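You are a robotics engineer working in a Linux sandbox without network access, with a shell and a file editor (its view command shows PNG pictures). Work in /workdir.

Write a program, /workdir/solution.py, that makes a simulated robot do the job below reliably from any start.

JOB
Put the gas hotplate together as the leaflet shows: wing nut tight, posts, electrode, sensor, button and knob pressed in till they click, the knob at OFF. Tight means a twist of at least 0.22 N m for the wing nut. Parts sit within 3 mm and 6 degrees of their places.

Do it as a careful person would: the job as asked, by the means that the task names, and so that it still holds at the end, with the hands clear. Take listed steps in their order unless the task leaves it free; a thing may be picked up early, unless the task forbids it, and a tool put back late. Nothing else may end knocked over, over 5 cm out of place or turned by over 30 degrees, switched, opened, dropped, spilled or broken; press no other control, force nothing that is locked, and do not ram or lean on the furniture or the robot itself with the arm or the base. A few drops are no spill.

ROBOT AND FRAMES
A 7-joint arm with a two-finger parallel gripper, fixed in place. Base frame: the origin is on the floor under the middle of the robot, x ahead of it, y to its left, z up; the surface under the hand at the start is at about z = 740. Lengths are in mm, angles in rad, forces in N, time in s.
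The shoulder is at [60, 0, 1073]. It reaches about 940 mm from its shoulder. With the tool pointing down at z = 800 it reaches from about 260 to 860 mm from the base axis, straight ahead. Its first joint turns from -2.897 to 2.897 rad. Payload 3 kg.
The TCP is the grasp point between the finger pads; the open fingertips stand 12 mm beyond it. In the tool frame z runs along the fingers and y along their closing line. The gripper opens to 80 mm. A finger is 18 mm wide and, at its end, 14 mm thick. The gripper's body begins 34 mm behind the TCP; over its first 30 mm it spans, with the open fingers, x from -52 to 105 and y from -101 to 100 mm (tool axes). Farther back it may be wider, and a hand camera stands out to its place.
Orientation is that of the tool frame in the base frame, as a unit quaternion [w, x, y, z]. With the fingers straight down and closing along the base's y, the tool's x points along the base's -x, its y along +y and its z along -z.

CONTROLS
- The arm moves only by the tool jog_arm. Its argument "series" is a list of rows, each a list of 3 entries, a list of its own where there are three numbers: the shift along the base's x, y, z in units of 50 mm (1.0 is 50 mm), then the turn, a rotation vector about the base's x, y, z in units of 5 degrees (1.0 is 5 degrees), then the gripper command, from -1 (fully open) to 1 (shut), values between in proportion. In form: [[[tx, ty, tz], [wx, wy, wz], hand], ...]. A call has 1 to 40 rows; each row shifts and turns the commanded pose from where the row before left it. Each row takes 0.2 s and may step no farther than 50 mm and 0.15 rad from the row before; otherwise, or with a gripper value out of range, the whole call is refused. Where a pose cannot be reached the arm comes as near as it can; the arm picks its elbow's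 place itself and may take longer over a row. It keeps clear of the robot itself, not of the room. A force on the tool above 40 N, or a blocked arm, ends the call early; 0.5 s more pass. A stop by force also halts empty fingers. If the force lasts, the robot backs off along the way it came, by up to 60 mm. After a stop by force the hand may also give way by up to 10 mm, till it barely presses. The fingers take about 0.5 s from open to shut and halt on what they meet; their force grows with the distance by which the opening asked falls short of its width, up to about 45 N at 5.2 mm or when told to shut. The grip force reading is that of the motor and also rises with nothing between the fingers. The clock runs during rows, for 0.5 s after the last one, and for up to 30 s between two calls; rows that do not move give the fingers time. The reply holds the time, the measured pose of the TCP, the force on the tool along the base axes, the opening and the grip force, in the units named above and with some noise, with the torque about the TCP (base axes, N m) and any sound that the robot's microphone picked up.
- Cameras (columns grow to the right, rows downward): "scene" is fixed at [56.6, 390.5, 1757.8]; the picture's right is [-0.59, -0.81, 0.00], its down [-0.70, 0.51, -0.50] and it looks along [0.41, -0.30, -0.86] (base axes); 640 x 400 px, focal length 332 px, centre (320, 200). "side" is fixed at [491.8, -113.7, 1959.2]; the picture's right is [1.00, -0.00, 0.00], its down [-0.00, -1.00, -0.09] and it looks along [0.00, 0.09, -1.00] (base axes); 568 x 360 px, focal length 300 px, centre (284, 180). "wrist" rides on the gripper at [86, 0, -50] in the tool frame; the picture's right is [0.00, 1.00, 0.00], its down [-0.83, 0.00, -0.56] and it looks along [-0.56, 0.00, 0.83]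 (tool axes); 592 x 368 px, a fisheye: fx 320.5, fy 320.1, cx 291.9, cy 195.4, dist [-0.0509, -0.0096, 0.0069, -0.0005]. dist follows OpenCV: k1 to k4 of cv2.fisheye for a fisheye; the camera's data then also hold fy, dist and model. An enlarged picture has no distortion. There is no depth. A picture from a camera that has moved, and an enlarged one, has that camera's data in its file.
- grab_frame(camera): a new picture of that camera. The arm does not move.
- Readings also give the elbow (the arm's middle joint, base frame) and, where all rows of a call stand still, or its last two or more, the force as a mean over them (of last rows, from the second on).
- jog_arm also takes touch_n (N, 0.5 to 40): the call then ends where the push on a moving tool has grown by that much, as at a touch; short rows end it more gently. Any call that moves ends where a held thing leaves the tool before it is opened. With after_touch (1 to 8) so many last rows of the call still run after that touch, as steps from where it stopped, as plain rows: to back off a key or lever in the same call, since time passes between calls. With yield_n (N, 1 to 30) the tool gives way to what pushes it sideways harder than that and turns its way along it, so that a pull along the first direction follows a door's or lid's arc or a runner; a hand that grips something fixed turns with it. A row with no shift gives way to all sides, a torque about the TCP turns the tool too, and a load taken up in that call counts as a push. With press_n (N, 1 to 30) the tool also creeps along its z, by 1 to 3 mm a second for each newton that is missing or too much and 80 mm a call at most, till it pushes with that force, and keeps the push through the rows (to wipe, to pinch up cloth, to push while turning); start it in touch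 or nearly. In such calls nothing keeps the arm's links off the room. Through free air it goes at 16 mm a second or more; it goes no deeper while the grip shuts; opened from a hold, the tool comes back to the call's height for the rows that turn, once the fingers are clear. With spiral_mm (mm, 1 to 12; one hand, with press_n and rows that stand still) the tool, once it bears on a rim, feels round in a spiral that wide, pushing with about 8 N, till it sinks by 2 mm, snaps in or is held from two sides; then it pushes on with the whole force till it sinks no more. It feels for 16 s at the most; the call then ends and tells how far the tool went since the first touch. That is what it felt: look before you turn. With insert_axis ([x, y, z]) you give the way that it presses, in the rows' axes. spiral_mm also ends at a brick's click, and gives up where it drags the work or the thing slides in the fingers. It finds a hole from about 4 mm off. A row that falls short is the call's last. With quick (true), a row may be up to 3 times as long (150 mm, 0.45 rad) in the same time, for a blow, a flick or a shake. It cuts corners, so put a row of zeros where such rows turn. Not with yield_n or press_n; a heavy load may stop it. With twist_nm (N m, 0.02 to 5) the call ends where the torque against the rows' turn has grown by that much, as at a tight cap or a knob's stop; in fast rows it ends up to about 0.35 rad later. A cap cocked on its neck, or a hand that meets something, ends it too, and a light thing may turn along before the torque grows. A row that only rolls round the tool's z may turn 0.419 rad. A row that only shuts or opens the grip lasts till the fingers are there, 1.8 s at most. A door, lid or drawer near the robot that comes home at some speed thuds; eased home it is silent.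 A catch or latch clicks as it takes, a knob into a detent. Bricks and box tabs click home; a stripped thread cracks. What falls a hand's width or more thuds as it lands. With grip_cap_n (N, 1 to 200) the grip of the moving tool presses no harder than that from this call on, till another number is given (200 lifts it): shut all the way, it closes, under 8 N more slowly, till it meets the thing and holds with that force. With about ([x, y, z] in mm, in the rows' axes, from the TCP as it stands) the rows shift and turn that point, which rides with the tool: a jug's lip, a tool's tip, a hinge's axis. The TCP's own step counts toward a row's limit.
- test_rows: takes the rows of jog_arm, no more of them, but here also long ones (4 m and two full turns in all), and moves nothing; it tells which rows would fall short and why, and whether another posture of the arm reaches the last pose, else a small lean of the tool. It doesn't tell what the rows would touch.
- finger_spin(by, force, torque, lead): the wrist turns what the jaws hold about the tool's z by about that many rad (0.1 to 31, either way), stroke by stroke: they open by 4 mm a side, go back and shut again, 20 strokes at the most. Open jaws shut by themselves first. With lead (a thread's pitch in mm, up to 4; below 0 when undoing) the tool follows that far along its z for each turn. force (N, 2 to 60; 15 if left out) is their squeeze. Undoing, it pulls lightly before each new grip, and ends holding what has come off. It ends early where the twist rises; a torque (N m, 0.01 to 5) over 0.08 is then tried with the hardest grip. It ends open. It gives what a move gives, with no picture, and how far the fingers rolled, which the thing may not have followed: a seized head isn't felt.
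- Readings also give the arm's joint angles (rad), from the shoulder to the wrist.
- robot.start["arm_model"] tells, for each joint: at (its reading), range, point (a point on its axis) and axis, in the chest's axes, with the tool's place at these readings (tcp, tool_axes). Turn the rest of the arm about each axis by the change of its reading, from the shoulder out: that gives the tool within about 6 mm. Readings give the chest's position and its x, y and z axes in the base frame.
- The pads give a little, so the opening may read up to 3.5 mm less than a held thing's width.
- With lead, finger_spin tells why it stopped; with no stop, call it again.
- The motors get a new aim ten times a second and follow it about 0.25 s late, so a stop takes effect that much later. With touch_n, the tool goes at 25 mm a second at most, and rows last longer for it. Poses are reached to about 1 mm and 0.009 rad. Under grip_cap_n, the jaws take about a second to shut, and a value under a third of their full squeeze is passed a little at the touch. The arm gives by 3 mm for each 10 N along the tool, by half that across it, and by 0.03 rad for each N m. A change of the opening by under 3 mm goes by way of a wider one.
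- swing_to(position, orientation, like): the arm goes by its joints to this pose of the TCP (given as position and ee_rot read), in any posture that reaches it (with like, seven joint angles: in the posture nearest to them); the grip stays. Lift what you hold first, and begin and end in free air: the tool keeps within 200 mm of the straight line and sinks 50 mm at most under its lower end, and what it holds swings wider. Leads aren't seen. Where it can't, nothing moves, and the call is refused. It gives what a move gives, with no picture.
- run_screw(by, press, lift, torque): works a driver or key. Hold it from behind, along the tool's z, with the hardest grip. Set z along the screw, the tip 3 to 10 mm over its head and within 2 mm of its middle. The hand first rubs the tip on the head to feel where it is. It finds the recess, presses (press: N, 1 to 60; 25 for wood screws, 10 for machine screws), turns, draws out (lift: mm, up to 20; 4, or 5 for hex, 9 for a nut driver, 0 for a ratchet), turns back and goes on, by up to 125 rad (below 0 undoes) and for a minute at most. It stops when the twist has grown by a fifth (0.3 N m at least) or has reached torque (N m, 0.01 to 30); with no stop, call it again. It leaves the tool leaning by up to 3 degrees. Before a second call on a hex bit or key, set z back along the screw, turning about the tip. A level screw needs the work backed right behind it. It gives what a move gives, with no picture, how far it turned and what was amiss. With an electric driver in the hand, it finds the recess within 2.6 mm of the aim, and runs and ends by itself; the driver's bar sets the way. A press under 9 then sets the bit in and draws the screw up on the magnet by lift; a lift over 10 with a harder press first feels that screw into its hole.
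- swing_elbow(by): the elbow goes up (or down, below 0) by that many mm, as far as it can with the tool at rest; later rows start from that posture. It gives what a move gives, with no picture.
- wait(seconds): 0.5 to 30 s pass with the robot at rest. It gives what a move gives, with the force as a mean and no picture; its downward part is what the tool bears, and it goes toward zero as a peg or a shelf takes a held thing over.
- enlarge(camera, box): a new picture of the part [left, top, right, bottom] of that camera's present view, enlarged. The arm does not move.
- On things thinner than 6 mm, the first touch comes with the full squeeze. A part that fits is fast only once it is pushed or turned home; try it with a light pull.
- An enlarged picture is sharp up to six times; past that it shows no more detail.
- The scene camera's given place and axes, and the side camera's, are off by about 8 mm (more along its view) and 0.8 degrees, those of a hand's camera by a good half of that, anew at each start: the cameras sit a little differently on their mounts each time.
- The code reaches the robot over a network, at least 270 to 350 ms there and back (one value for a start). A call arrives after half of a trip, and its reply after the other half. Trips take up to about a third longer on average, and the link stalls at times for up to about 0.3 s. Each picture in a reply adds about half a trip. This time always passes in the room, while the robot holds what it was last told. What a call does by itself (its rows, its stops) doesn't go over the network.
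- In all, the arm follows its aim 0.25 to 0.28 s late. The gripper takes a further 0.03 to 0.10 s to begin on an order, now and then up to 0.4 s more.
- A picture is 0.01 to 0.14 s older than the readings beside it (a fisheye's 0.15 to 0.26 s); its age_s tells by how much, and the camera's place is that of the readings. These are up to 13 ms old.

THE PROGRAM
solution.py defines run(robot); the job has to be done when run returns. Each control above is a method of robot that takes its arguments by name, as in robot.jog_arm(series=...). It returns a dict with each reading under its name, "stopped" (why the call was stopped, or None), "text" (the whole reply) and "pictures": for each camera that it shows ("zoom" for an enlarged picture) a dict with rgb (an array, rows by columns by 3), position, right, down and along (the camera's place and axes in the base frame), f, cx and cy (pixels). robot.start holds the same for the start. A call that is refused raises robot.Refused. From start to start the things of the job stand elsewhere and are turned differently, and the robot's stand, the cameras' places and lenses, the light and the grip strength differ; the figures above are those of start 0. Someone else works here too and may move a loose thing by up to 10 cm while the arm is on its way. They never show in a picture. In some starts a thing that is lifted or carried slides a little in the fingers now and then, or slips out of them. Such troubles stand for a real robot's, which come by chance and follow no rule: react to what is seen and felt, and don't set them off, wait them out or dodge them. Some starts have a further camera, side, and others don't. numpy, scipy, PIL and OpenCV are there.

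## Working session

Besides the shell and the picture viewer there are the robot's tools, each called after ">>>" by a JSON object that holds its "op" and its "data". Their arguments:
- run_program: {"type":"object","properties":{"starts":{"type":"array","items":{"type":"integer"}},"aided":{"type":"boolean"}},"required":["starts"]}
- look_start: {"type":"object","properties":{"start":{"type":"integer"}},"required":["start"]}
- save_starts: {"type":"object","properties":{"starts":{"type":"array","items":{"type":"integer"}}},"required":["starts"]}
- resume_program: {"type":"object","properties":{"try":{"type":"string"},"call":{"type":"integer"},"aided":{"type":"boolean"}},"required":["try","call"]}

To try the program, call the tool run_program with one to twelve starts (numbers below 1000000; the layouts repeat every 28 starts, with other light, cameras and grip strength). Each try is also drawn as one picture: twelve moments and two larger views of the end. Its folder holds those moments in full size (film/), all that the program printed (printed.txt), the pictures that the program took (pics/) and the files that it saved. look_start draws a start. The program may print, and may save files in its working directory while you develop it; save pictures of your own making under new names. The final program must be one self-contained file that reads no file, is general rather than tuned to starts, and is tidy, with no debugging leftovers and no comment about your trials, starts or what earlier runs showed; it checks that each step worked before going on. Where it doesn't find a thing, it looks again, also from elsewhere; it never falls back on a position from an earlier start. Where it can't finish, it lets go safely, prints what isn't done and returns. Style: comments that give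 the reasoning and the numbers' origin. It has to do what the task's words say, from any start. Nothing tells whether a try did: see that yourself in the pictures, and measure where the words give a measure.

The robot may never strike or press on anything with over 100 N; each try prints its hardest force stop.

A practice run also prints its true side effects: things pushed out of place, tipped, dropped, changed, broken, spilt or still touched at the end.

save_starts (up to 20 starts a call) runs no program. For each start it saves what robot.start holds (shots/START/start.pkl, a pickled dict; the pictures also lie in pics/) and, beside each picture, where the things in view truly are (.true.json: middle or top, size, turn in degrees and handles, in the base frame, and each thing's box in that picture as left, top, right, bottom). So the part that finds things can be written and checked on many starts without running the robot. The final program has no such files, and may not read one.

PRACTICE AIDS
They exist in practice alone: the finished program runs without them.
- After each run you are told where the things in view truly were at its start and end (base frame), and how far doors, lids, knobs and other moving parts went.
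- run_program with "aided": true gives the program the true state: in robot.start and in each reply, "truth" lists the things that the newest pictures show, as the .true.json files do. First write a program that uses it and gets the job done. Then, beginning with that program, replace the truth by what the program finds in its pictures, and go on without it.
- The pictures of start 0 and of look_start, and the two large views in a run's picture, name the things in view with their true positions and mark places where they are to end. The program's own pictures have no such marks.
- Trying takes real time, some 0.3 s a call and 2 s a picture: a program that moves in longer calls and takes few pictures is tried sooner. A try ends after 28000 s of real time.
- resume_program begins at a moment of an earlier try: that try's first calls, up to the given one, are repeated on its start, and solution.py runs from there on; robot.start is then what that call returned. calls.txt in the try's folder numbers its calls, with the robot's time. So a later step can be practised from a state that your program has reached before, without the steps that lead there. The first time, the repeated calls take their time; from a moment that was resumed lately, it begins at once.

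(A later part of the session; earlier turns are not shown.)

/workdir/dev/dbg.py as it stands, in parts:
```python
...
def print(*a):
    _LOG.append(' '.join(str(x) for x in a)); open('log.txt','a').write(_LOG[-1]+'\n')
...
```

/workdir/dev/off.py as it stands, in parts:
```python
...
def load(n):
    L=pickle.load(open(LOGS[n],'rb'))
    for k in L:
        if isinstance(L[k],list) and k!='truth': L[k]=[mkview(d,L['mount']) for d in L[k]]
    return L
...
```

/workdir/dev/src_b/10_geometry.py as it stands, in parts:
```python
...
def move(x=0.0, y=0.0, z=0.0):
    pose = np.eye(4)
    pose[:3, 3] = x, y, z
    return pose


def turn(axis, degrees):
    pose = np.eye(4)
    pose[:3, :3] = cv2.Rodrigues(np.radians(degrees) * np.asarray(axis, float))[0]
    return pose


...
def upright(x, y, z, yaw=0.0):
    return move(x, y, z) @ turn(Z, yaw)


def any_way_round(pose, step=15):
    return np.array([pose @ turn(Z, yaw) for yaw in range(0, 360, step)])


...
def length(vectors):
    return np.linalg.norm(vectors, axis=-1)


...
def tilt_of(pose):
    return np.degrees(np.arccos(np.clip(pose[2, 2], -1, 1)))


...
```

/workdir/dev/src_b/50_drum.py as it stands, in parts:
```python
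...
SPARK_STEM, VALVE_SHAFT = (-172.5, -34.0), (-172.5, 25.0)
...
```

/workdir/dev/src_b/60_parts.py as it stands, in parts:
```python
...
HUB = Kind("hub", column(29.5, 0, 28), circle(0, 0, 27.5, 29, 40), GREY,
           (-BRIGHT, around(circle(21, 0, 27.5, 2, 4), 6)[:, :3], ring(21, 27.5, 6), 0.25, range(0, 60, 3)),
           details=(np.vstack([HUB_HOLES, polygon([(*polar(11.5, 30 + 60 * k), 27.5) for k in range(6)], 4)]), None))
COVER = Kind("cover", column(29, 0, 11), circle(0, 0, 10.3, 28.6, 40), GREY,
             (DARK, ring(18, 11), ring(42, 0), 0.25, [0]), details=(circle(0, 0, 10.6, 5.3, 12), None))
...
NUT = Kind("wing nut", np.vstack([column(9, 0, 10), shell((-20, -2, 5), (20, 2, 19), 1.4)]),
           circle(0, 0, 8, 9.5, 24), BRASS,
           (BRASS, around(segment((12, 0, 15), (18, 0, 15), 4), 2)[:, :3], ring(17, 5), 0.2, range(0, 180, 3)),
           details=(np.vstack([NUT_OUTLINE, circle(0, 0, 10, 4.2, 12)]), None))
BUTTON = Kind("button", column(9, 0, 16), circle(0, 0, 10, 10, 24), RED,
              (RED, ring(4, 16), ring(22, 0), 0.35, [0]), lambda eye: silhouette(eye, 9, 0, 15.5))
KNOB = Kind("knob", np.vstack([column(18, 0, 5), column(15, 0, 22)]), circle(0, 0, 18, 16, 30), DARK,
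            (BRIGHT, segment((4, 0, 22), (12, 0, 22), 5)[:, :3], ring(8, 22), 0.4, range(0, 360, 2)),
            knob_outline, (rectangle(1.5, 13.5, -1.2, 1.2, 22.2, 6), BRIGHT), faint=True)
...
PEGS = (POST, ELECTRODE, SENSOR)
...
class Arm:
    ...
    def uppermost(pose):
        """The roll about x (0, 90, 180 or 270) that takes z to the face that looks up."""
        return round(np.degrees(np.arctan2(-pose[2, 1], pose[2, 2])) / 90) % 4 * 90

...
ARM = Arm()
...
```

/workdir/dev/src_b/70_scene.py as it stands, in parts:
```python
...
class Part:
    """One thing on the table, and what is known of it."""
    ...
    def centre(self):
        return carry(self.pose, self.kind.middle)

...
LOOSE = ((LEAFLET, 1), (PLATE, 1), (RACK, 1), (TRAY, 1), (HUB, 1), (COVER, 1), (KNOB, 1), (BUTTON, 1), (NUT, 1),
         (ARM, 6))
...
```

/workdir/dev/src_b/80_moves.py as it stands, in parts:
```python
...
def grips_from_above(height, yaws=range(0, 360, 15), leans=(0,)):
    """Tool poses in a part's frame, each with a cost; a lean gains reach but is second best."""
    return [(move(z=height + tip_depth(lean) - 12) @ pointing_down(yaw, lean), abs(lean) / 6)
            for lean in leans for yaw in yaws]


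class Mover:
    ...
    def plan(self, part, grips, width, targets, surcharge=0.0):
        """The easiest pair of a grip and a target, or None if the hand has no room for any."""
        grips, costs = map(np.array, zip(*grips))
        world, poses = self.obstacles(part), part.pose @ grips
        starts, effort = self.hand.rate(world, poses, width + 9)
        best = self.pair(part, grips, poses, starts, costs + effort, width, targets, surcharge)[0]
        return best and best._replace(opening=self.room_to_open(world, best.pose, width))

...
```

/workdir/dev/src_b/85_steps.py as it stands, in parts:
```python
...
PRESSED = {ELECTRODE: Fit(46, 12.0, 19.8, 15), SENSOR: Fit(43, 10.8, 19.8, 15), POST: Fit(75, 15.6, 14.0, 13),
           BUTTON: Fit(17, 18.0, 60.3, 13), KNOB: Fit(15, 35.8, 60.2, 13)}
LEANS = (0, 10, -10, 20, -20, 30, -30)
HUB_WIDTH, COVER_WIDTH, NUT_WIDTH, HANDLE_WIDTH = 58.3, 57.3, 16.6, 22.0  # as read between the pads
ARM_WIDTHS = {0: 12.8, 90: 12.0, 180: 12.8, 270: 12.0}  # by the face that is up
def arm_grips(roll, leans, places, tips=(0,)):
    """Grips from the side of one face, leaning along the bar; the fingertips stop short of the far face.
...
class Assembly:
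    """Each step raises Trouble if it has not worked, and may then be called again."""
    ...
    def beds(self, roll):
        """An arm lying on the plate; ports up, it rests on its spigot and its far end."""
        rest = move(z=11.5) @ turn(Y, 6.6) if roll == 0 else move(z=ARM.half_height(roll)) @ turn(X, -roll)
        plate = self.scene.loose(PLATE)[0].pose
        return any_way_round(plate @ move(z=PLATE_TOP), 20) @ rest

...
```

```bash
cd /workdir; cat dev/src/85_steps.py dev/src/90_run.py
```

```text
# ---------------------------------------------------------------- the leaflet's steps

# How each pressed part is held: the TCP's height on it and the width read. Then how far it is raised
# from its place at the start to its seat, and how far above that it first meets its socket or stem.
Fit = namedtuple("Fit", "height width raised entry")
PRESSED = {ELECTRODE: Fit(46, 12.0, 19.8, 15), SENSOR: Fit(43, 10.8, 19.8, 15), POST: Fit(75, 15.6, 14.0, 13),
           BUTTON: Fit(17, 18.0, 60.3, 13), KNOB: Fit(15, 35.8, 60.2, 13)}
LEANS = (0, 10, -10, 20, -20, 30, -30)
HUB_WIDTH, COVER_WIDTH, NUT_WIDTH, HANDLE_WIDTH = 58.3, 57.3, 16.6, 22.0  # as read between the pads
ARM_WIDTHS = {0: 12.8, 90: 12.0, 180: 12.8, 270: 12.0}  # by the face that is up


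def arm_grips(roll, leans, places, tips=(0,)):
    """Grips from the side of one face, leaning along the bar; the fingertips stop short of the far face.

    Tipping the hand sideways lifts one end of its body over the drum's rim.
    """
    return [(turn(X, roll + tip) @ move(place, 0, tip_depth(lean) - ARM.half_height(roll) + short + abs(tip) / 3)
             @ pointing_down(yaw, lean), abs(lean) / 30 + abs(place) / 40 + (short - 2) / 2 + abs(tip) / 4)
            for short in (2, 5) for place in places for yaw in (0, 180) for lean in leans for tip in tips]


class Assembly:
    """Each step raises Trouble if it has not worked, and may then be called again."""

    def __init__(self, robot):
        self.hand = Hand(robot)
        self.eye = Eye(self.hand)
        self.scene = Scene(self.hand, self.eye)
        self.mover = Mover(self.hand, self.eye, self.scene)

    def look_round(self):
        """What has not been seen cannot be avoided, so the table is looked over again while anything is missing."""
        scene = self.scene
        scene.calibrate(scene.find_drum())
        for _ in range(3):
            scene.survey()
            if all(scene.all(kind) for kind in (*dict(LOOSE), *PEGS)):
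                break

    def ready(self, kind, seats):
        """The next loose part of a kind, set on its feet if it has fallen over."""
        for _ in range(5):
            part = self.scene.locate(kind, seats)
            if tilt_of(part.pose) < 15:
                return part
            self.set_upright(part)
        raise Trouble(f"the {kind.name} does not stay upright")

    def turning_grips(self, part, heading):
        """Grips across the axis of a part that has tipped toward this heading; the pads stay off the ground."""
        body, tilt = BODIES[part.kind], tilt_of(part.pose)
        spin = turn(Z, body.spin)
        part.pose = move(*carry(part.pose, body.middle)) @ turn(Z, heading) @ turn(Y, tilt) @ spin @ move(*-body.middle)
        skin = carry(part.pose, body.skin)
        ground, grips = max(skin[:, 2].min(), np.median(self.scene.map(but=part).under(skin))), []
        for hold in body.holds:
            level = inverse(spin) @ move(z=hold) @ turn(Y, -tilt)
            room = (part.pose @ level)[2, 3] - ground
            grips += [(level @ move(z=max(tip_depth(lean) + 1.5 - room, 0)) @ pointing_down(yaw, lean), abs(lean) / 50)
                      for yaw in (0, 180) for lean in range(-50, 51, 10)]
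        return grips

    def set_upright(self, part):
        """Turns a part about the level line between the pads: the hand leans one way, then the other.

        One that is upside down is just laid on its side, and one that is hemmed in is taken to where there is room.
        """
        mover, body = self.mover, BODIES[part.kind]
        spin, tilt = turn(Z, body.spin), tilt_of(part.pose)
        heading = np.degrees(np.arctan2(part.pose[1, 2], part.pose[0, 2]))
        grips = self.turning_grips(part, heading)

        def resting(place, tilts):
            poses = [turn(Y, tilt) @ spin @ move(*-body.middle) for tilt in tilts]
            poses = [move(z=6 - carry(pose, body.skin)[:, 2].min()) @ pose for pose in poses]
            return np.concatenate([any_way_round(place, 30) @ pose for pose in poses])

        if part.kind in PEGS:  # it stands only in its hole
            transfer = mover.plan(part, grips, body.width, any_way_round(self.scene.homes[part.kind]) @ spin)
            if transfer:
                if not mover.insert(mover.fetch(part, transfer, body.width, 20), (3, 5)):
                    raise Trouble(f"the {part.kind.name} does not go into the rack")
                return mover.let_go(transfer.target, body.width)
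            beds = resting(self.scene.loose(PLATE)[0].pose @ move(z=PLATE_TOP), (90,))
            transfer = (mover.plan(part, grips, body.width, beds) or mover.plan_askew(part, body.width, beds, 0)
                        or mover.arrange(part, grips, body.width, beds))
        else:  # let go at a tilt of up to 25 degrees, it falls on its feet
            targets = resting(self.scene.clearing(part), (0, 12, 24, 90, 105, tilt))
            tolls = np.repeat((0, 0.5, 2, 15, 16, 30), 12)
            if tilt > 170:  # it can be taken from any side
                def cost(heading):
                    transfer = mover.plan(part, self.turning_grips(part, heading), body.width, targets, tolls)
                    return transfer.cost if transfer else np.inf

                grips = self.turning_grips(part, min(range(0, 180, 15), key=cost))
            transfer = mover.arrange(part, grips, body.width, targets, tolls)
        mover.lower(mover.fetch(part, transfer, body.width, 10), 1.5, beyond=8, step=1.5)
        mover.let_go(move(z=-6) @ transfer.target, body.width, rough=True)

    def is_seated(self, part, seats):
        """A part that has slipped out of the fingers over its seat may have dropped right into it."""
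        for seat in seats:
            shift, spin = difference(seat, part.pose)
            if length(shift[:2]) < 3 and abs(shift[2]) < 3 and length(spin) < 12:
                part.pose, part.fitted = seat, True
        return part.fitted

    def plan_upright(self, part, width, seats, height, yaws=range(0, 360, 15)):
        """Work on the stud takes an upright hand; if need be, a leaning one first brings the part within its reach."""
        mover = self.mover
        transfer = mover.plan(part, grips_from_above(height, yaws), width, seats)
        # As a rolled wrist comes round, the part is swung about and may turn between the pads.
        if transfer is None or abs(transfer.start[4]) > 1.5:
            places = any_way_round(self.scene.clearing(part))
            transfer = mover.arrange(part, grips_from_above(height, yaws, LEANS), width, places)
            mover.lower(mover.fetch(part, transfer, width, 10), 1.5, step=1.5)
            mover.let_go(transfer.target, width)
            raise Trouble(f"the {part.kind.name} was hard to reach, and has been taken to a handier place")
        return transfer

    def fit_hub(self):
        """The hub sits on the drum's floor, 22 mm up, with its holes facing the saddles; then the hexagons match."""
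        mover, seats = self.mover, any_way_round(self.scene.drum @ upright(0, 0, 22, 30), 60)
        hub = self.ready(HUB, seats[:1])
        if self.is_seated(hub, seats):
            return
        # The palm would meet the stud, so the hub is held by its top and drops the last 3 mm.
        transfer = self.plan_upright(hub, HUB_WIDTH, move(z=7) @ seats, 31)
        goal = move(z=-4) @ mover.fetch(hub, transfer, HUB_WIDTH, 66)
        # The hexagon is 10 mm high.
        if mover.lower(goal, 4, beyond=0, step=3) > 3 and mover.lower(goal, 8, beyond=0) > 3:
            if mover.feel_for_hole(goal, 6) > 3:
                raise Trouble("the hub does not go onto the hexagon")
        mover.let_go(move(z=-7) @ transfer.target, HUB_WIDTH, fitted=True)

    def free_seats(self):
        taken = [arm.centre for arm in self.scene.all(ARM) if arm.fitted]
        return np.array([seat for seat in self.scene.arm_seats()
                         if all(length(seat[:3, 3] - centre) > 20 for centre in taken)])

    def urgency(self, arm):
        """First an arm that has fallen or is on the plate, which has to be free for the others; then the nearest."""
        return not arm.fallen, not self.on_plate(arm), arm.put_off, not arm.rough, length(arm.centre[:2])

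    def fit_arms(self, count):
        """Seats arms till there are that many in the drum."""
        if any(arm.fallen for arm in self.scene.all(ARM)):
            self.scene.check_arms()
        while len(self.free_seats()) > 6 - count:
            self.scene.locate(PLATE)
            self.fit_arm()
            self.scene.check_arms()
            if any(arm.fallen for arm in self.scene.all(ARM)):
                raise Trouble("an arm does not lie in its seat")

    def fit_arm(self):
        """Brings one arm to a seat, by way of the plate where it has to be turned over.

        Level fingers cannot roll a bar that lies on the table. So it is taken with the hand leaning
        along it, stood on its end on the plate, taken again from the side of its ports and laid down.
        """
        mover, purpose = self.mover, None
        for _ in range(12):
            if purpose != "stand":
                arm = self.scene.locate(ARM, order=self.urgency)
            purpose, transfer, width = self.plan_arm(arm)
            if purpose is None:
                arm.put_off += 1
                continue
            if purpose == "drag":
                mover.drag(arm, transfer)
                continue
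            if purpose == "seat":
                goal = mover.fetch(arm, transfer, width, 40)  # high enough to clear the stud, should it have slid
                if not mover.insert(goal, (4, 7, 10)):
                    raise Trouble("the spigot does not go into the hub")
                return mover.let_go(transfer.target, width, fitted=True)
            goal = mover.fetch(arm, transfer, width, 12)
            # One that has swung down in the fingers meets the plate early, and is pushed level again.
            if mover.lower(goal, 1.5, beyond=8, step=1.5) > 14 and purpose == "bed":
                mover.lower(goal, 7, beyond=0, step=2)
            mover.let_go(transfer.target, width + 14)
        raise Trouble("the arm cannot be brought to its seat")

    def plan_arm(self, arm):
        """The next move of an arm: to a seat, onto its end, or just to where there is room."""
        plan, roll = self.mover.plan, ARM.uppermost(arm.pose)
        if abs(arm.pose[2, 0]) > 0.9:  # it may slide along while it hangs upright, so it is measured again
            return "bed", plan(arm, self.standing_grips(arm.pose), ARM_WIDTHS[0], self.beds(0)), ARM_WIDTHS[0]
        grips = arm_grips(roll, (0, 12, -12, 24, -24, 35, -35, 45, -45), range(-22 if roll else -33, 34, 11),
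                          (0, 5, -5, 10, -10) if arm.rough else (0,))
        width, options = ARM_WIDTHS[roll], []

        def best():
            return min((option for option in options if option[1]), key=lambda o: o[1].cost, default=(None, None))

        def wanting(cost):
            return best()[1] is None or best()[1].cost > cost

        if roll == 0:
            options.append(("seat", plan(arm, grips, width, self.free_seats())))
        elif arm.flat:
            options.append(("stand", plan(arm, grips, width, *self.stands(arm))))
        # One more move is worth about as much as working near a joint's end or close to other things.
        if wanting(6) and not (self.on_plate(arm) and best()[1]):
            options.append(("bed", plan(arm, grips, width, self.beds(roll), 5)))
        others = [other for other in self.scene.loose(ARM) if other is not arm]
        if wanting(10) and not (arm.put_off or arm.rough or self.on_plate(arm)) and others:
            return None, None, width  # there may be more room once the others are gone
        if wanting(10) and not self.on_plate(arm):
            options.append(("drag", self.mover.plan_drag(arm, grips, width, self.beds(roll), 5)))
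        if wanting(30):
            options.append(("bed", self.mover.plan_askew(arm, width, self.beds(roll), 6)))
        return *best(), width

    def on_plate(self, arm):
        return length(arm.centre - self.scene.loose(PLATE)[0].centre) < 130

    def beds(self, roll):
        """An arm lying on the plate; ports up, it rests on its spigot and its far end."""
        rest = move(z=11.5) @ turn(Y, 6.6) if roll == 0 else move(z=ARM.half_height(roll)) @ turn(X, -roll)
        plate = self.scene.loose(PLATE)[0].pose
        return any_way_round(plate @ move(z=PLATE_TOP), 20) @ rest

    @staticmethod
    def standing_grips(pose):
        """Grips on the upper half of a standing arm, from the side of its ports and a little above."""
        up = np.sign(pose[2, 0])
        grips = arm_grips(0, (-25, 25, -35, 35, -45, 45), (16 * up,))
        return [(grip, cost) for grip, cost in grips[:len(grips) // 2] if (pose @ grip)[2, 2] < 0]

    def stands(self, arm):
        """An arm on either end on the plate, each with the cost of taking it from there and laying it down."""
        world, plate = self.scene.map(but=arm), self.scene.loose(PLATE)[0]
        spot = upright(*plate.pose[:2, 3], TABLE + PLATE_TOP + 49, yaw_of(self.scene.drum)) @ move(-40)
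        stands, costs = [], []
        for end in (90, -90):
            poses = any_way_round(spot) @ turn(Y, end)
            best = np.inf
            for grip, cost in self.standing_grips(poses[0]):
                onward = self.hand.rate(world, self.beds(0) @ grip, 22)[1].min()
                best = np.minimum(best, self.hand.rate(world, poses @ grip, 22)[1] + cost + onward)
            stands += list(poses[np.isfinite(best)])
            costs += list(best[np.isfinite(best)])
        if not stands:
            raise Trouble("there is no room to stand an arm on the plate")
        return np.array(stands), np.array(costs) - min(costs)

    def fit_cover(self):
        """The cover slides down the stud and rests on the arms, whose tops are 62.5 mm up."""
        mover, seats = self.mover, any_way_round(self.scene.drum @ move(z=62.5))
        cover = self.ready(COVER, seats[:1])
        if self.is_seated(cover, seats):
            return
        transfer = self.plan_upright(cover, COVER_WIDTH, seats, 15)
        goal = mover.fetch(cover, transfer, COVER_WIDTH, 30)
        if not mover.insert(goal, (4, 7, 10)):
            raise Trouble("the cover does not go down on the arms")
        mover.let_go(transfer.target, COVER_WIDTH, fitted=True)

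    def fit_nut(self):
        """The nut is held by its body, set on the stud and spun down until it turns too hard."""
        mover, hand, seats = self.mover, self.hand, any_way_round(self.scene.drum @ move(z=73.5))
        nut = self.ready(NUT, move(z=6) @ seats[:12:2])
        transfer = self.plan_upright(nut, NUT_WIDTH, seats, 14, (0, 180))
        goal = mover.fetch(nut, transfer, NUT_WIDTH, 22)
        # The thread takes hold 9 mm above the cover; 5 mm higher, the nut would stand on the stud's tip.
        gap = mover.lower(goal, 3, beyond=-6, step=1.5)
        if gap > 12.5:
            gap = mover.feel_for_hole(goal, 4)
        if not 6.5 < gap < 12 + SLIDE:
            raise Trouble("the wing nut does not meet the stud")
        hand.load = None
        for _ in range(7):  # a call makes about 3 mm
            stopped = hand.note(hand.robot.finger_spin(by=25, force=20, torque=0.35, lead=1.25))["stopped"]
            hand.aim, hand.opening = hand.pose, hand.width
            travel = gap - (hand.pose[2, 3] - goal[2, 3])
            # The strokes slip at about 0.3 N m, and say so; otherwise the twist has reached the 0.35 asked for.
            slipped = re.search(r"about ([\d.]+) N m", stopped or "")
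            if stopped and travel > 4 and (float(slipped[1]) > 0.24 if slipped else "torque" in stopped):
                return mover.let_go(transfer.target, 30, fitted=True)
            if travel > 14 and not stopped:
                raise Trouble("the wing nut does not take the thread")
        mover.let_go(transfer.target, 30, fitted=True)
        raise Stuck("the wing nut does not come tight on the cover")

    def plan_press(self, part, place):
        how = PRESSED[part.kind]
        seat = self.scene.drum @ move(*place, how.raised)
        # The knob's pointer runs along its x, and OFF is printed on the side away from the drum.
        targets = (seat @ turn(Z, 180))[None] if part.kind is KNOB else any_way_round(seat)
        return self.mover.arrange(part, grips_from_above(how.height, leans=LEANS), how.width, targets)

    def press_in(self, kind, place):
        how = PRESSED[kind]
        part = self.ready(kind, [self.scene.drum @ move(*place, how.raised)])
        transfer = self.plan_press(part, place)
        self.press_home(part, transfer, self.mover.fetch(part, transfer, how.width, how.entry + 6))

    def press_home(self, part, transfer, goal):
        """Presses the held part into its socket or onto its stem, a little harder each time, till it clicks."""
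        mover, hand, kind = self.mover, self.hand, part.kind
        clicks = hand.clicks
        for force in (5, 8, 10):
            gap = mover.lower(goal, force, beyond=2 + force / 3, step=1.5)
            if gap > SLIDE + 2 and hand.clicks <= clicks:
                gap = mover.feel_for_hole(goal, force)
                goal = move(*(hand.pose - goal)[:2, 3]) @ goal
            if hand.clicks > clicks:
                break
        if hand.clicks <= clicks and gap > SLIDE + 2:
            raise Trouble(f"the {kind.name} does not go in")
        mover.let_go(transfer.target, PRESSED[kind].width, fitted=True)
        if not self.press_from_above([part.top], clicks + 1):
            part.fitted, part.fallen = False, True
            raise Trouble(f"the {kind.name} does not click")
        self.scene.check_drum()

    def press_from_above(self, tops, clicks):
        """Presses on these places with the fingertips till that many parts have clicked; True if they have."""
        for force, top in product((10, 14, 20), tops):
            if self.hand.clicks < clicks:
                self.mover.feel_height(top, force)
        return self.hand.clicks >= clicks

    def check_clicks(self):
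        """A knock can undo a click. Those parts that can still be got at are then pressed again."""
        pressed = [part for part in self.scene.parts if part.kind in PRESSED]
        tops = [part.top for part in pressed]
        if self.scene.all(PLATE)[0].fitted:
            tops = self.plate_tops() + [part.top for part in pressed if part.kind not in PEGS]
        if not self.press_from_above(tops, len(pressed)):
            raise Stuck("a part was heard to pop out, and does not click in again")

    def fit_knob(self):
        """Fits the knob and looks at its pointer. Twisting a skewed one undoes its click, so it is pressed again."""
        mover, scene = self.mover, self.scene
        if not any(knob.fitted for knob in scene.all(KNOB)):
            self.press_in(KNOB, VALVE_SHAFT)
        knob = scene.all(KNOB)[0]
        for _ in range(3):
            pose, score = KNOB.refine(scene.close_views(knob), knob.pose)
            if score < FOUND or abs(wrapped(yaw_of(pose) - yaw_of(scene.drum) - 180)) < 4.5:
                return
            knob.pose, knob.fitted = pose, False
            transfer = self.plan_press(knob, VALVE_SHAFT)
            mover.grasp(knob, transfer, PRESSED[KNOB].width)
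            goal = transfer.target @ mover.grip
            self.hand.reach(transfer.target @ turn(Z, 10) @ mover.grip, goal, step=3)
            self.press_home(knob, transfer, goal)
        raise Stuck("the knob does not point to OFF")

    def plate_path(self, plate):
        """Poses of the plate from the table to the posts, with its +x handle in the hand; and step sizes.

        It weighs 10 N, and the pads hold only a quarter of the moment that it has about a handle. So it
        goes like a wheelbarrow: tipped up on the other handle, drawn to the nearest post, levered over
        that, and slid on till the ring on its underside can drop round all three posts.
        """
        frame = self.scene.drum @ turn(Z, -90)

        def tipped(pose, tilt):
            pose = pose @ move(-203, 0, 11) @ turn(Y, -tilt) @ move(203, 0, -11)
            feet = carry(pose, [(-133, 0, 0), (-203, 0, 11)])[:, 2] - (0, 5)  # the ring, the handle's rounded end
            return move(z=TABLE - feet.min()) @ pose

        def on_post(tilt, contact):
            return frame @ move(-107, 0, 100) @ turn(Y, -tilt) @ move(-contact, 0, -6)

        # At 14 degrees the handle is above the drum's rim; from then on the underside stays 25 mm over the post.
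        found, plate = plate, self.scene.homes[PLATE]
        if plate[:3, 0] @ frame[:3, 0] < 0:
            plate = plate @ turn(Z, 180)
        path = [(tipped(plate, tilt), 10) for tilt in (0, 5, 14)]
        for share, tilt, place in ((0.4, 21, -275), (0.9, 28, -150), (1, 36, -85)):
            shift, spin = difference(frame @ move(place), plate)
            aside = (1 - share) * (shift @ frame[:3, 1])
            path.append((tipped(frame @ move(place, -aside) @ turn(Z, (share - 1) * spin[2]), tilt), 12))
        # At 36 degrees the underside clears the drum's rim and meets the post 34 mm behind its middle.
        path += [(on_post(36, -34.5), 6)] + [(on_post(tilt, -30), 6) for tilt in (30, 23, 16, 9)]
        path += [(on_post(9, -107), 5), (on_post(4, -107), 2), (on_post(0, -107), 2)]
        # If it has slipped out of the fingers on the way, it goes on from the nearest of these poses that lifts it.
        ends = np.array([200 * X, -200 * X])
        apart = [length(carry(pose, ends) - carry(found, ends)).sum()
                 + 1000 * (carry(pose, ends)[0, 2] < carry(found, ends)[0, 2] + 5) for pose, _ in path]
        return [(found, 6)] + path[np.argmin(apart):]

    def take_plate(self, plate, path):
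        """Grips the +x handle in the way that lets the arm follow the whole path most easily."""
        hand, world = self.hand, self.scene.map()
        grips = np.array([move(place) @ grip for place in (180, 192)
                          for grip, _ in grips_from_above(14, (0, 180), range(-30, 31, 10))])
        starts, costs = hand.rate(world, plate.pose @ grips, 34)
        q, worst = starts, np.zeros(len(grips))
        for pose in path:
            q, solved = hand.kin.solve(pose @ grips, q, 20, 0.1)
            worst = np.maximum(worst, np.where(solved, hand.kin.strain(q), np.inf))
        k = (costs + worst + (grips[:, 0, 3] - 180) / 12).argmin()
        if np.isinf(costs[k] + worst[k]):
            raise Trouble("the hand has no room to take the plate")
        pose = plate.pose @ grips[k]
        opening = self.mover.room_to_open(world, pose, HANDLE_WIDTH + 3)
        self.mover.grasp(plate, Transfer(0, grips[k], pose, starts[k], None, None, opening), HANDLE_WIDTH)

    def fit_plate(self):
        """Brings the plate onto the posts; if anything stops it, it goes back the way it came."""
        scene, hand, mover = self.scene, self.hand, self.mover
        if not any(plate.fitted for plate in scene.all(PLATE)):
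            plate = scene.locate(PLATE)
            if plate.pose[:3, 0] @ scene.drum[:3, 1] > 0:
                plate.pose = plate.pose @ turn(Z, 180)
            path = self.plate_path(plate.pose)
            self.take_plate(plate, [pose for pose, _ in path])
            for done, (pose, step) in enumerate(path):
                if not hand.go(pose @ mover.grip, step=step):
                    hand.go(*(pose @ mover.grip for pose, _ in path[done::-1]), step=8)
                    mover.let_go(path[0][0], HANDLE_WIDTH)
                    raise Trouble("the plate was stopped on its way")
            mover.let_go(path[-1][0], HANDLE_WIDTH, fitted=True)
        self.centre_plate(scene.all(PLATE)[0])

    def centre_plate(self, plate):
        """The ring leaves some play, and may have come down on a post: looks, corrects, and feels."""
        scene, mover = self.scene, self.mover
        for _ in range(4):
            seat = scene.check_plate(plate)
            shift, spin = difference(seat, plate.pose)
            centred = length(shift[:2]) < 1.8 and abs(spin[2]) < 3
            if centred and all(abs(mover.feel_height(top)) < 2.5 for top in self.plate_tops()):
                return
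            self.take_plate(plate, [seat])
            self.hand.go(seat @ mover.grip, step=1, settle=2)
            mover.let_go(seat, HANDLE_WIDTH, fitted=True)
        raise Trouble("the plate does not settle on the posts")

    def plate_tops(self):
        """Where the seated plate's top is, over each post."""
        return [self.scene.drum @ move(*socket, PLATE_SEAT + PLATE_TOP) for socket in POST_SOCKETS]


def leaflet_steps(job):
    """The names and the actions of the steps, in the leaflet's order."""
    steps = [("survey", job.look_round), ("hub", job.fit_hub)]
    steps += [(f"burner arm {count}", partial(job.fit_arms, count)) for count in range(1, 7)]
    steps += [("cover", job.fit_cover), ("wing nut", job.fit_nut)]
    pressed = [(ELECTRODE, WHITE_SOCKET), (SENSOR, COPPER_SOCKET), *((POST, socket) for socket in POST_SOCKETS),
               (BUTTON, SPARK_STEM)]
    steps += [(kind.name, partial(job.press_in, kind, place)) for kind, place in pressed]
    return steps + [("knob", job.fit_knob), ("clicks", job.check_clicks),
                    ("plate", job.fit_plate), ("clicks under the plate", job.check_clicks)]


def achieve(job, name, step):
    """Tries a step till it has worked, bringing the hand clear after each failure; True if it has."""
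    for attempt in range(12):
        try:
            if attempt and job.scene.homes:  # whatever went wrong may have shifted the drum
                job.scene.check_drum()
            step()
            print(f"{name}: done")
            return True
        except Exception as trouble:  # whatever it is, the hand has to let go safely
            print(f"{name}: {trouble}")
            job.mover.recover()
            if isinstance(trouble, Stuck):
                break
    return False


def run(robot):
    job = Assembly(robot)
    steps = leaflet_steps(job)
    while steps and achieve(job, *steps[0]):
        del steps[0]
    job.hand.rise(100)
    if steps:
        print("Not done:", ", ".join(name for name, _ in steps))
```

```bash
cd /workdir; ls /tmp/sc_*.pkl | head -40; cat > /tmp/chk.py <<'E'
exec(open('/workdir/dev/off.py').read())
K={k.name:k for k,_ in LOOSE+tuple((p,1) for p in PEGS)}
def job(n):
    st=pickle.load(open('/workdir/shots/3930/start.pkl','rb')); J=Assembly(types.SimpleNamespace(start=st)); S=J.scene; d=pickle.load(open(f'/tmp/sc_{n}.pkl','rb'))
    S.drum,S.table=d['drum'],d['table']; S.room.heights=d['room']; S.parts=[]
    for k,p,f in d['parts']:
        S.parts.append(Part(K[k],p)); S.parts[-1].flat=f
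    return J
for n in sys.argv[1:]:
    J=job(n); S=J.scene; M=J.mover
    for p in S.parts:
        r=length(p.centre[:2])
        if r>410: continue
        t0=time.time()
        if p.kind is HUB:
            seats=any_way_round(S.drum@upright(0,0,22,30),60)
            t=M.plan(p,grips_from_above(31),HUB_WIDTH,move(z=7)@seats)
            t2=M.plan(p,grips_from_above(31,leans=LEANS),HUB_WIDTH,any_way_round(S.drum@move(z=200)))
        elif p.kind is NUT:
            seats=any_way_round(S.drum@move(z=73.5))
            t=M.plan(p,grips_from_above(14,(0,180)),NUT_WIDTH,seats)
            t2=M.plan(p,grips_from_above(14,(0,180),LEANS),NUT_WIDTH,any_way_round(S.drum@move(z=200)))
        elif p.kind is COVER:
            seats=any_way_round(S.drum@move(z=62.5))
            t=M.plan(p,grips_from_above(15),COVER_WIDTH,seats)
            t2=M.plan(p,grips_from_above(15,leans=LEANS),COVER_WIDTH,any_way_round(S.drum@move(z=200)))
        elif p.kind in (BUTTON,KNOB):
            how=PRESSED[p.kind]; seat=S.drum@move(*(SPARK_STEM if p.kind is BUTTON else VALVE_SHAFT),how.raised)
            tg=(seat@turn(Z,180))[None] if p.kind is KNOB else any_way_round(seat)
            t=M.plan(p,grips_from_above(how.height,leans=LEANS),how.width,tg); t2=None
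        elif p.kind is ARM:
            roll=ARM.uppermost(p.pose)
            t=M.plan(p,arm_grips(roll,(0,12,-12,24,-24,35,-35,45,-45),range(-22 if roll else -33,34,11)),ARM_WIDTHS[roll],J.beds(roll)); t2=None
        else: continue
        f=lambda t: None if t is None else (round(float(t.cost),1),np.round(t.start,1).tolist(),round(float(180-tilt_of(t.pose))))
        print(n,p.kind.name,round(r),f(t),f(t2),round(time.time()-t0,1),flush=True)
E
(timeout 400 python3 /tmp/chk.py 26 51 24 3930 > /tmp/c1.txt 2>&1 &) ; timeout 400 python3 /tmp/chk.py 4493 43 50 2800 844 > /tmp/c2.txt 2>&1; sleep 5; cat /tmp/c1.txt /tmp/c2.txt
```

```text
/tmp/sc_1126.pkl
/tmp/sc_1407.pkl
/tmp/sc_1689.pkl
/tmp/sc_1971.pkl
/tmp/sc_24.pkl
/tmp/sc_25.pkl
/tmp/sc_26.pkl
/tmp/sc_27.pkl
/tmp/sc_2800.pkl
/tmp/sc_281.pkl
/tmp/sc_3083.pkl
/tmp/sc_3365.pkl
/tmp/sc_3648.pkl
/tmp/sc_3930.pkl
/tmp/sc_42.pkl
/tmp/sc_4212.pkl
/tmp/sc_43.pkl
/tmp/sc_4493.pkl
/tmp/sc_47.pkl
/tmp/sc_4776.pkl
/tmp/sc_50.pkl
/tmp/sc_51.pkl
/tmp/sc_562.pkl
/tmp/sc_844.pkl
26 hub 369 None (5.9, [0.4, 0.2, 0.0, 2.8, -0.1, 0.3, -0.0], 10) 0.9
26 button 333 (10.6, [-0.1, 0.3, 0.2, 2.8, -1.1, 0.6, -0.1], 30) None 0.7
51 hub 360 (23.6, [0.2, 0.4, 0.4, 2.5, 2.6, -0.3, 1.7], 0) (6.4, [0.4, 0.2, -0.0, 2.9, 0.0, 0.3, 0.0], 10) 2.3
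51 button 370 (7.5, [-0.3, 0.3, 0.3, 2.9, -0.0, 0.2, 0.5], 10) None 0.4
24 button 362 (9.9, [-1.2, 0.3, 0.3, 2.7, -2.1, 0.3, -0.4], 20) None 0.5
3930 button 367 (10.1, [-0.5, 0.3, -0.3, 2.8, 2.6, 0.5, -2.9], 30) None 0.5
4493 button 368 (9.6, [0.0, 0.3, -0.0, 2.8, -1.7, 0.5, -0.2], 30) None 0.6
43 button 376 (9.7, [-0.2, 0.3, 0.1, 2.7, -1.8, 0.3, -0.4], 20) None 0.5
50 button 388 (6.6, [-0.8, 0.3, 0.1, 2.7, -1.1, 0.4, -0.3], 20) None 0.9
50 burner arm 370 (2.5, [-1.8, 0.4, 0.0, 2.5, 1.1, 0.8, 0.2], 44) None 0.5
50 burner arm 315 None None 0.1
2800 hub 395 (9.9, [0.2, 0.2, -0.0, 2.9, -0.0, 0.0, -1.6], 0) (5.0, [0.2, 0.2, 0.0, 2.8, -0.0, 0.3, -0.0], 10) 2.2
2800 burner arm 385 (4.0, [-0.6, 0.4, -0.1, 2.6, 1.2, 0.9, 0.2], 45) None 0.4
844 wing nut 398 (5.8, [0.6, 0.3, -0.0, 2.8, -0.0, -0.0, -0.7], 0) (5.3, [0.4, 0.3, 0.2, 2.6, -0.6, 0.5, -0.1], 20) 0.5
```

```bash
cd /workdir; cmp solution.py dev/final_b.py && echo same; cat dev/state3930.py; ls runs | tail -15; cat runs/050_start3930/printed.txt | tail -40; tail -40 runs/050_start3930/calls.txt | cut -c1-250
```

```text
same

_STATE={'drum': [[0.7062199482789004, 0.7079924192624986, -0.00034484747545916045, 441.4011046167196], [-0.7079923016478468, 0.7062200309838494, 0.00041066355438802585, -427.55596415458], [0.000534284878177617, -4.5869436272115165e-05, 0.9999998562178216, 740.1193563438372], [0.0, 0.0, 0.0, 1.0]], 'table': [[0.7069576286508246, 0.7072558137819506, -0.00035378529322847645, 568.8051209110167], [-0.7072556993290202, 0.7069577162909984, 0.00040390993419956784, -405.8391215377384], [0.0005357788921651117, -3.533054429556529e-05, 0.9999998558463554, 740.1543477855796], [0.0, 0.0, 0.0, 1.0]], 'mount': [[0.9999984951620263, -0.0010186603175263561, 0.0014042808979359742, 4.538180852643864], [0.0010100676058407453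, 0.9999808472871847, 0.006106129890263628, -2.5227344804605423], [-0.0014104740743600928, -0.006104702282882979, 0.9999803713938203, 14.245788245565151], [0.0, 0.0, 0.0, 1.0]], 'parts': [('leaflet', [[0.7489, 0.6626, -0.0, 789.1723], [-0.6626, 0.7489, -0.0, -377.3437], [0.0, 0.0, 1.0, 740.0002], [0.0, 0.0, 0.0, 1.0]], False), ('plate', [[0.7455, -0.6665, 0.0, 732.0607], [0.6665, 0.7455, 0.0001, -144.783], [-0.0, -0.0, 1.0, 739.9981], [0.0, 0.0, 0.0, 1.0]], False), ('rack', [[0.707, 0.7072, 0.0, 194.228], [-0.7072, 0.707, 0.0, -667.2732], [-0.0, -0.0, 1.0, 739.9999], [0.0, 0.0, 0.0, 1.0]], False), ('sensor', [[0.7062, 0.708, -0.0003, 422.6722], [-0.708, 0.7062, 0.0004, -497.0711], [0.0005, -0.0, 1.0, 759.9414], [0.0, 0.0, 0.0, 1.0]], True), ('electrode', [[0.7062, 0.708, -0.0003, 390.5464], [-0.708, 0.7062, 0.0004, -376.5724], [0.0005, -0.0, 1.0, 759.8809], [0.0, 0.0, 0.0, 1.0]], True), ('post', [[0.7062, 0.708, -0.0003, 472.0798], [-0.708, 0.7062, 0.0004, -313.6093], [0.0005, -0.0, 1.0, 754.0831], [0.0, 0.0, 0.0, 1.0]], True), ('post', [[0.7062, 0.708, -0.0003, 327.3788], [-0.708, 0.7062, 0.0004, -457.948], [0.0005, -0.0, 1.0, 754.0925], [0.0, 0.0, 0.0, 1.0]], True), ('post', [[0.7062, 0.708, -0.0003, 524.7302], [-0.708, 0.7062, 0.0004, -511.0933], [0.0005, -0.0, 1.0, 754.1824], [0.0, 0.0, 0.0, 1.0]], True), ('tray', [[0.6673, 0.7448, -0.0, 266.4653], [-0.7448, 0.6673, 0.0, -570.6056], [0.0, -0.0, 1.0, 740.0002], [0.0, 0.0, 0.0, 1.0]], False), ('hub', [[0.9656, 0.26, -0.0003, 441.3935], [-0.26, 0.9656, 0.0004, -427.5469], [0.0004, -0.0003, 1.0, 762.1194], [0.0, 0.0, 0.0, 1.0]], True), ('cover', [[0.7062, 0.708, -0.0003, 441.3796], [-0.708, 0.7062, 0.0004, -427.5303], [0.0005, -0.0, 1.0, 802.6193], [0.0, 0.0, 0.0, 1.0]], True), ('knob', [[-0.5173, -0.8558, -0.0, 583.6721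], [0.8558, -0.5173, -0.0, 59.1045], [0.0, -0.0, 1.0, 739.9991], [0.0, 0.0, 0.0, 1.0]], False), ('button', [[0.7051, 0.7091, 0.0, 266.6599], [-0.7091, 0.7051, -0.0, -252.1837], [-0.0, 0.0, 1.0, 740.0], [0.0, 0.0, 0.0, 1.0]], False), ('wing nut', [[0.7062, 0.708, -0.0003, 441.3758], [-0.708, 0.7062, 0.0004, -427.5258], [0.0005, -0.0, 1.0, 813.6193], [0.0, 0.0, 0.0, 1.0]], True), ('burner arm', [[-0.9656, -0.26, -0.0003, 380.066], [0.26, -0.9656, 0.0004, -411.0209], [-0.0004, 0.0003, 1.0, 796.5914], [0.0, 0.0, 0.0, 1.0]], True), ('burner arm', [[-0.2576, -0.9662, -0.0003, 425.0235], [0.9662, -0.2576, 0.0004, -366.1759], [-0.0005, -0.0002, 1.0, 796.5885], [0.0, 0.0, 0.0, 1.0]], True), ('burner arm', [[-0.708, 0.7062, -0.0003, 396.4241], [-0.7062, -0.708, 0.0004, -472.3777], [0.0, 0.0005, 1.0, 796.6223], [0.0, 0.0, 0.0, 1.0]], True), ('burner arm', [[0.708, -0.7062, -0.0003, 486.3391], [0.7062, 0.708, 0.0004, -382.6878], [-0.0, -0.0005, 1.0, 796.6164], [0.0, 0.0, 0.0, 1.0]], True), ('burner arm', [[0.2576, 0.9662, -0.0003, 457.7397], [-0.9662, 0.2576, 0.0004, -488.8896], [0.0005, 0.0002, 1.0, 796.6502], [0.0, 0.0, 0.0, 1.0]], True), ('burner arm', [[0.9656, 0.26, -0.0003, 502.6973], [-0.26, 0.9656, 0.0004, -444.0446], [0.0004, -0.0003, 1.0, 796.6473], [0.0, 0.0, 0.0, 1.0]], True)]}

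def _restore(J):
    S=J.scene; K={k.name:k for k in (*dict(LOOSE),*PEGS)}
    S.drum,S.table,J.eye.mount=(np.array(_STATE[k]) for k in ('drum','table','mount'))
    x,y,_=np.moveaxis(carry(inverse(S.table),S.room.places()),-1,0)
    S.room.heights[y<-TABLE_HALF[1]-170]=TABLE+150
    S.room.heights[(x>TABLE_HALF[0]+10)|(y>TABLE_HALF[1]+10)]=TABLE+2000
    for k,p,f in _STATE['parts']:
        S.parts.append(Part(K[k],np.array(p))); S.parts[-1].fitted=f; S.homes[K[k]]=np.array(p)
    J.hand.clicks=5
049_start1971
049_start281
049_start43
049_start562
049_start844
050_start2800
050_start3083
050_start3365
050_start3648
050_start3930
050_start4212
050_start4493
050_start4776
052_start3930
053_start3930
survey: done
hub: done
burner arm 1: done
burner arm 2: done
burner arm 3: done
burner arm 4: done
burner arm 5: done
burner arm 6: done
cover: done
wing nut: done
electrode: the electrode has been moved
electrode: done
sensor: done
post: done
post: done
post: done
button: there is no free way
button: the button is nowhere to be seen
Not done: button, knob, clicks, plate, clicks under the plate
724 1615.4 s swing_to
725 1615.7 s enlarge
726 1620.2 s swing_to
727 1620.5 s enlarge
728 1623.3 s jog_arm
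729 1625.1 s jog_arm
730 1628.5 s swing_to
731 1630.7 s jog_arm
732 1631.0 s enlarge
733 1634.2 s swing_to
734 1634.5 s enlarge
735 1639.2 s swing_to
736 1639.5 s enlarge
737 1642.3 s jog_arm
738 1644.0 s jog_arm
739 1646.0 s swing_to
740 1648.9 s swing_to
741 1649.2 s enlarge
742 1652.4 s swing_to
743 1652.7 s enlarge
744 1656.8 s swing_to
745 1657.2 s enlarge
746 1659.9 s jog_arm
747 1663.1 s swing_to
748 1663.4 s enlarge
749 1666.3 s swing_to
750 1666.6 s enlarge
751 1669.5 s swing_to
752 1669.9 s enlarge
753 1672.7 s jog_arm
754 1675.0 s swing_to
755 1675.3 s enlarge
756 1677.8 s swing_to
757 1678.1 s enlarge
758 1682.5 s swing_to
759 1682.8 s enlarge
760 1685.6 s jog_arm
761 1688.0 s jog_arm
762 1690.0 s jog_arm
763 1691.5 s jog_arm
```

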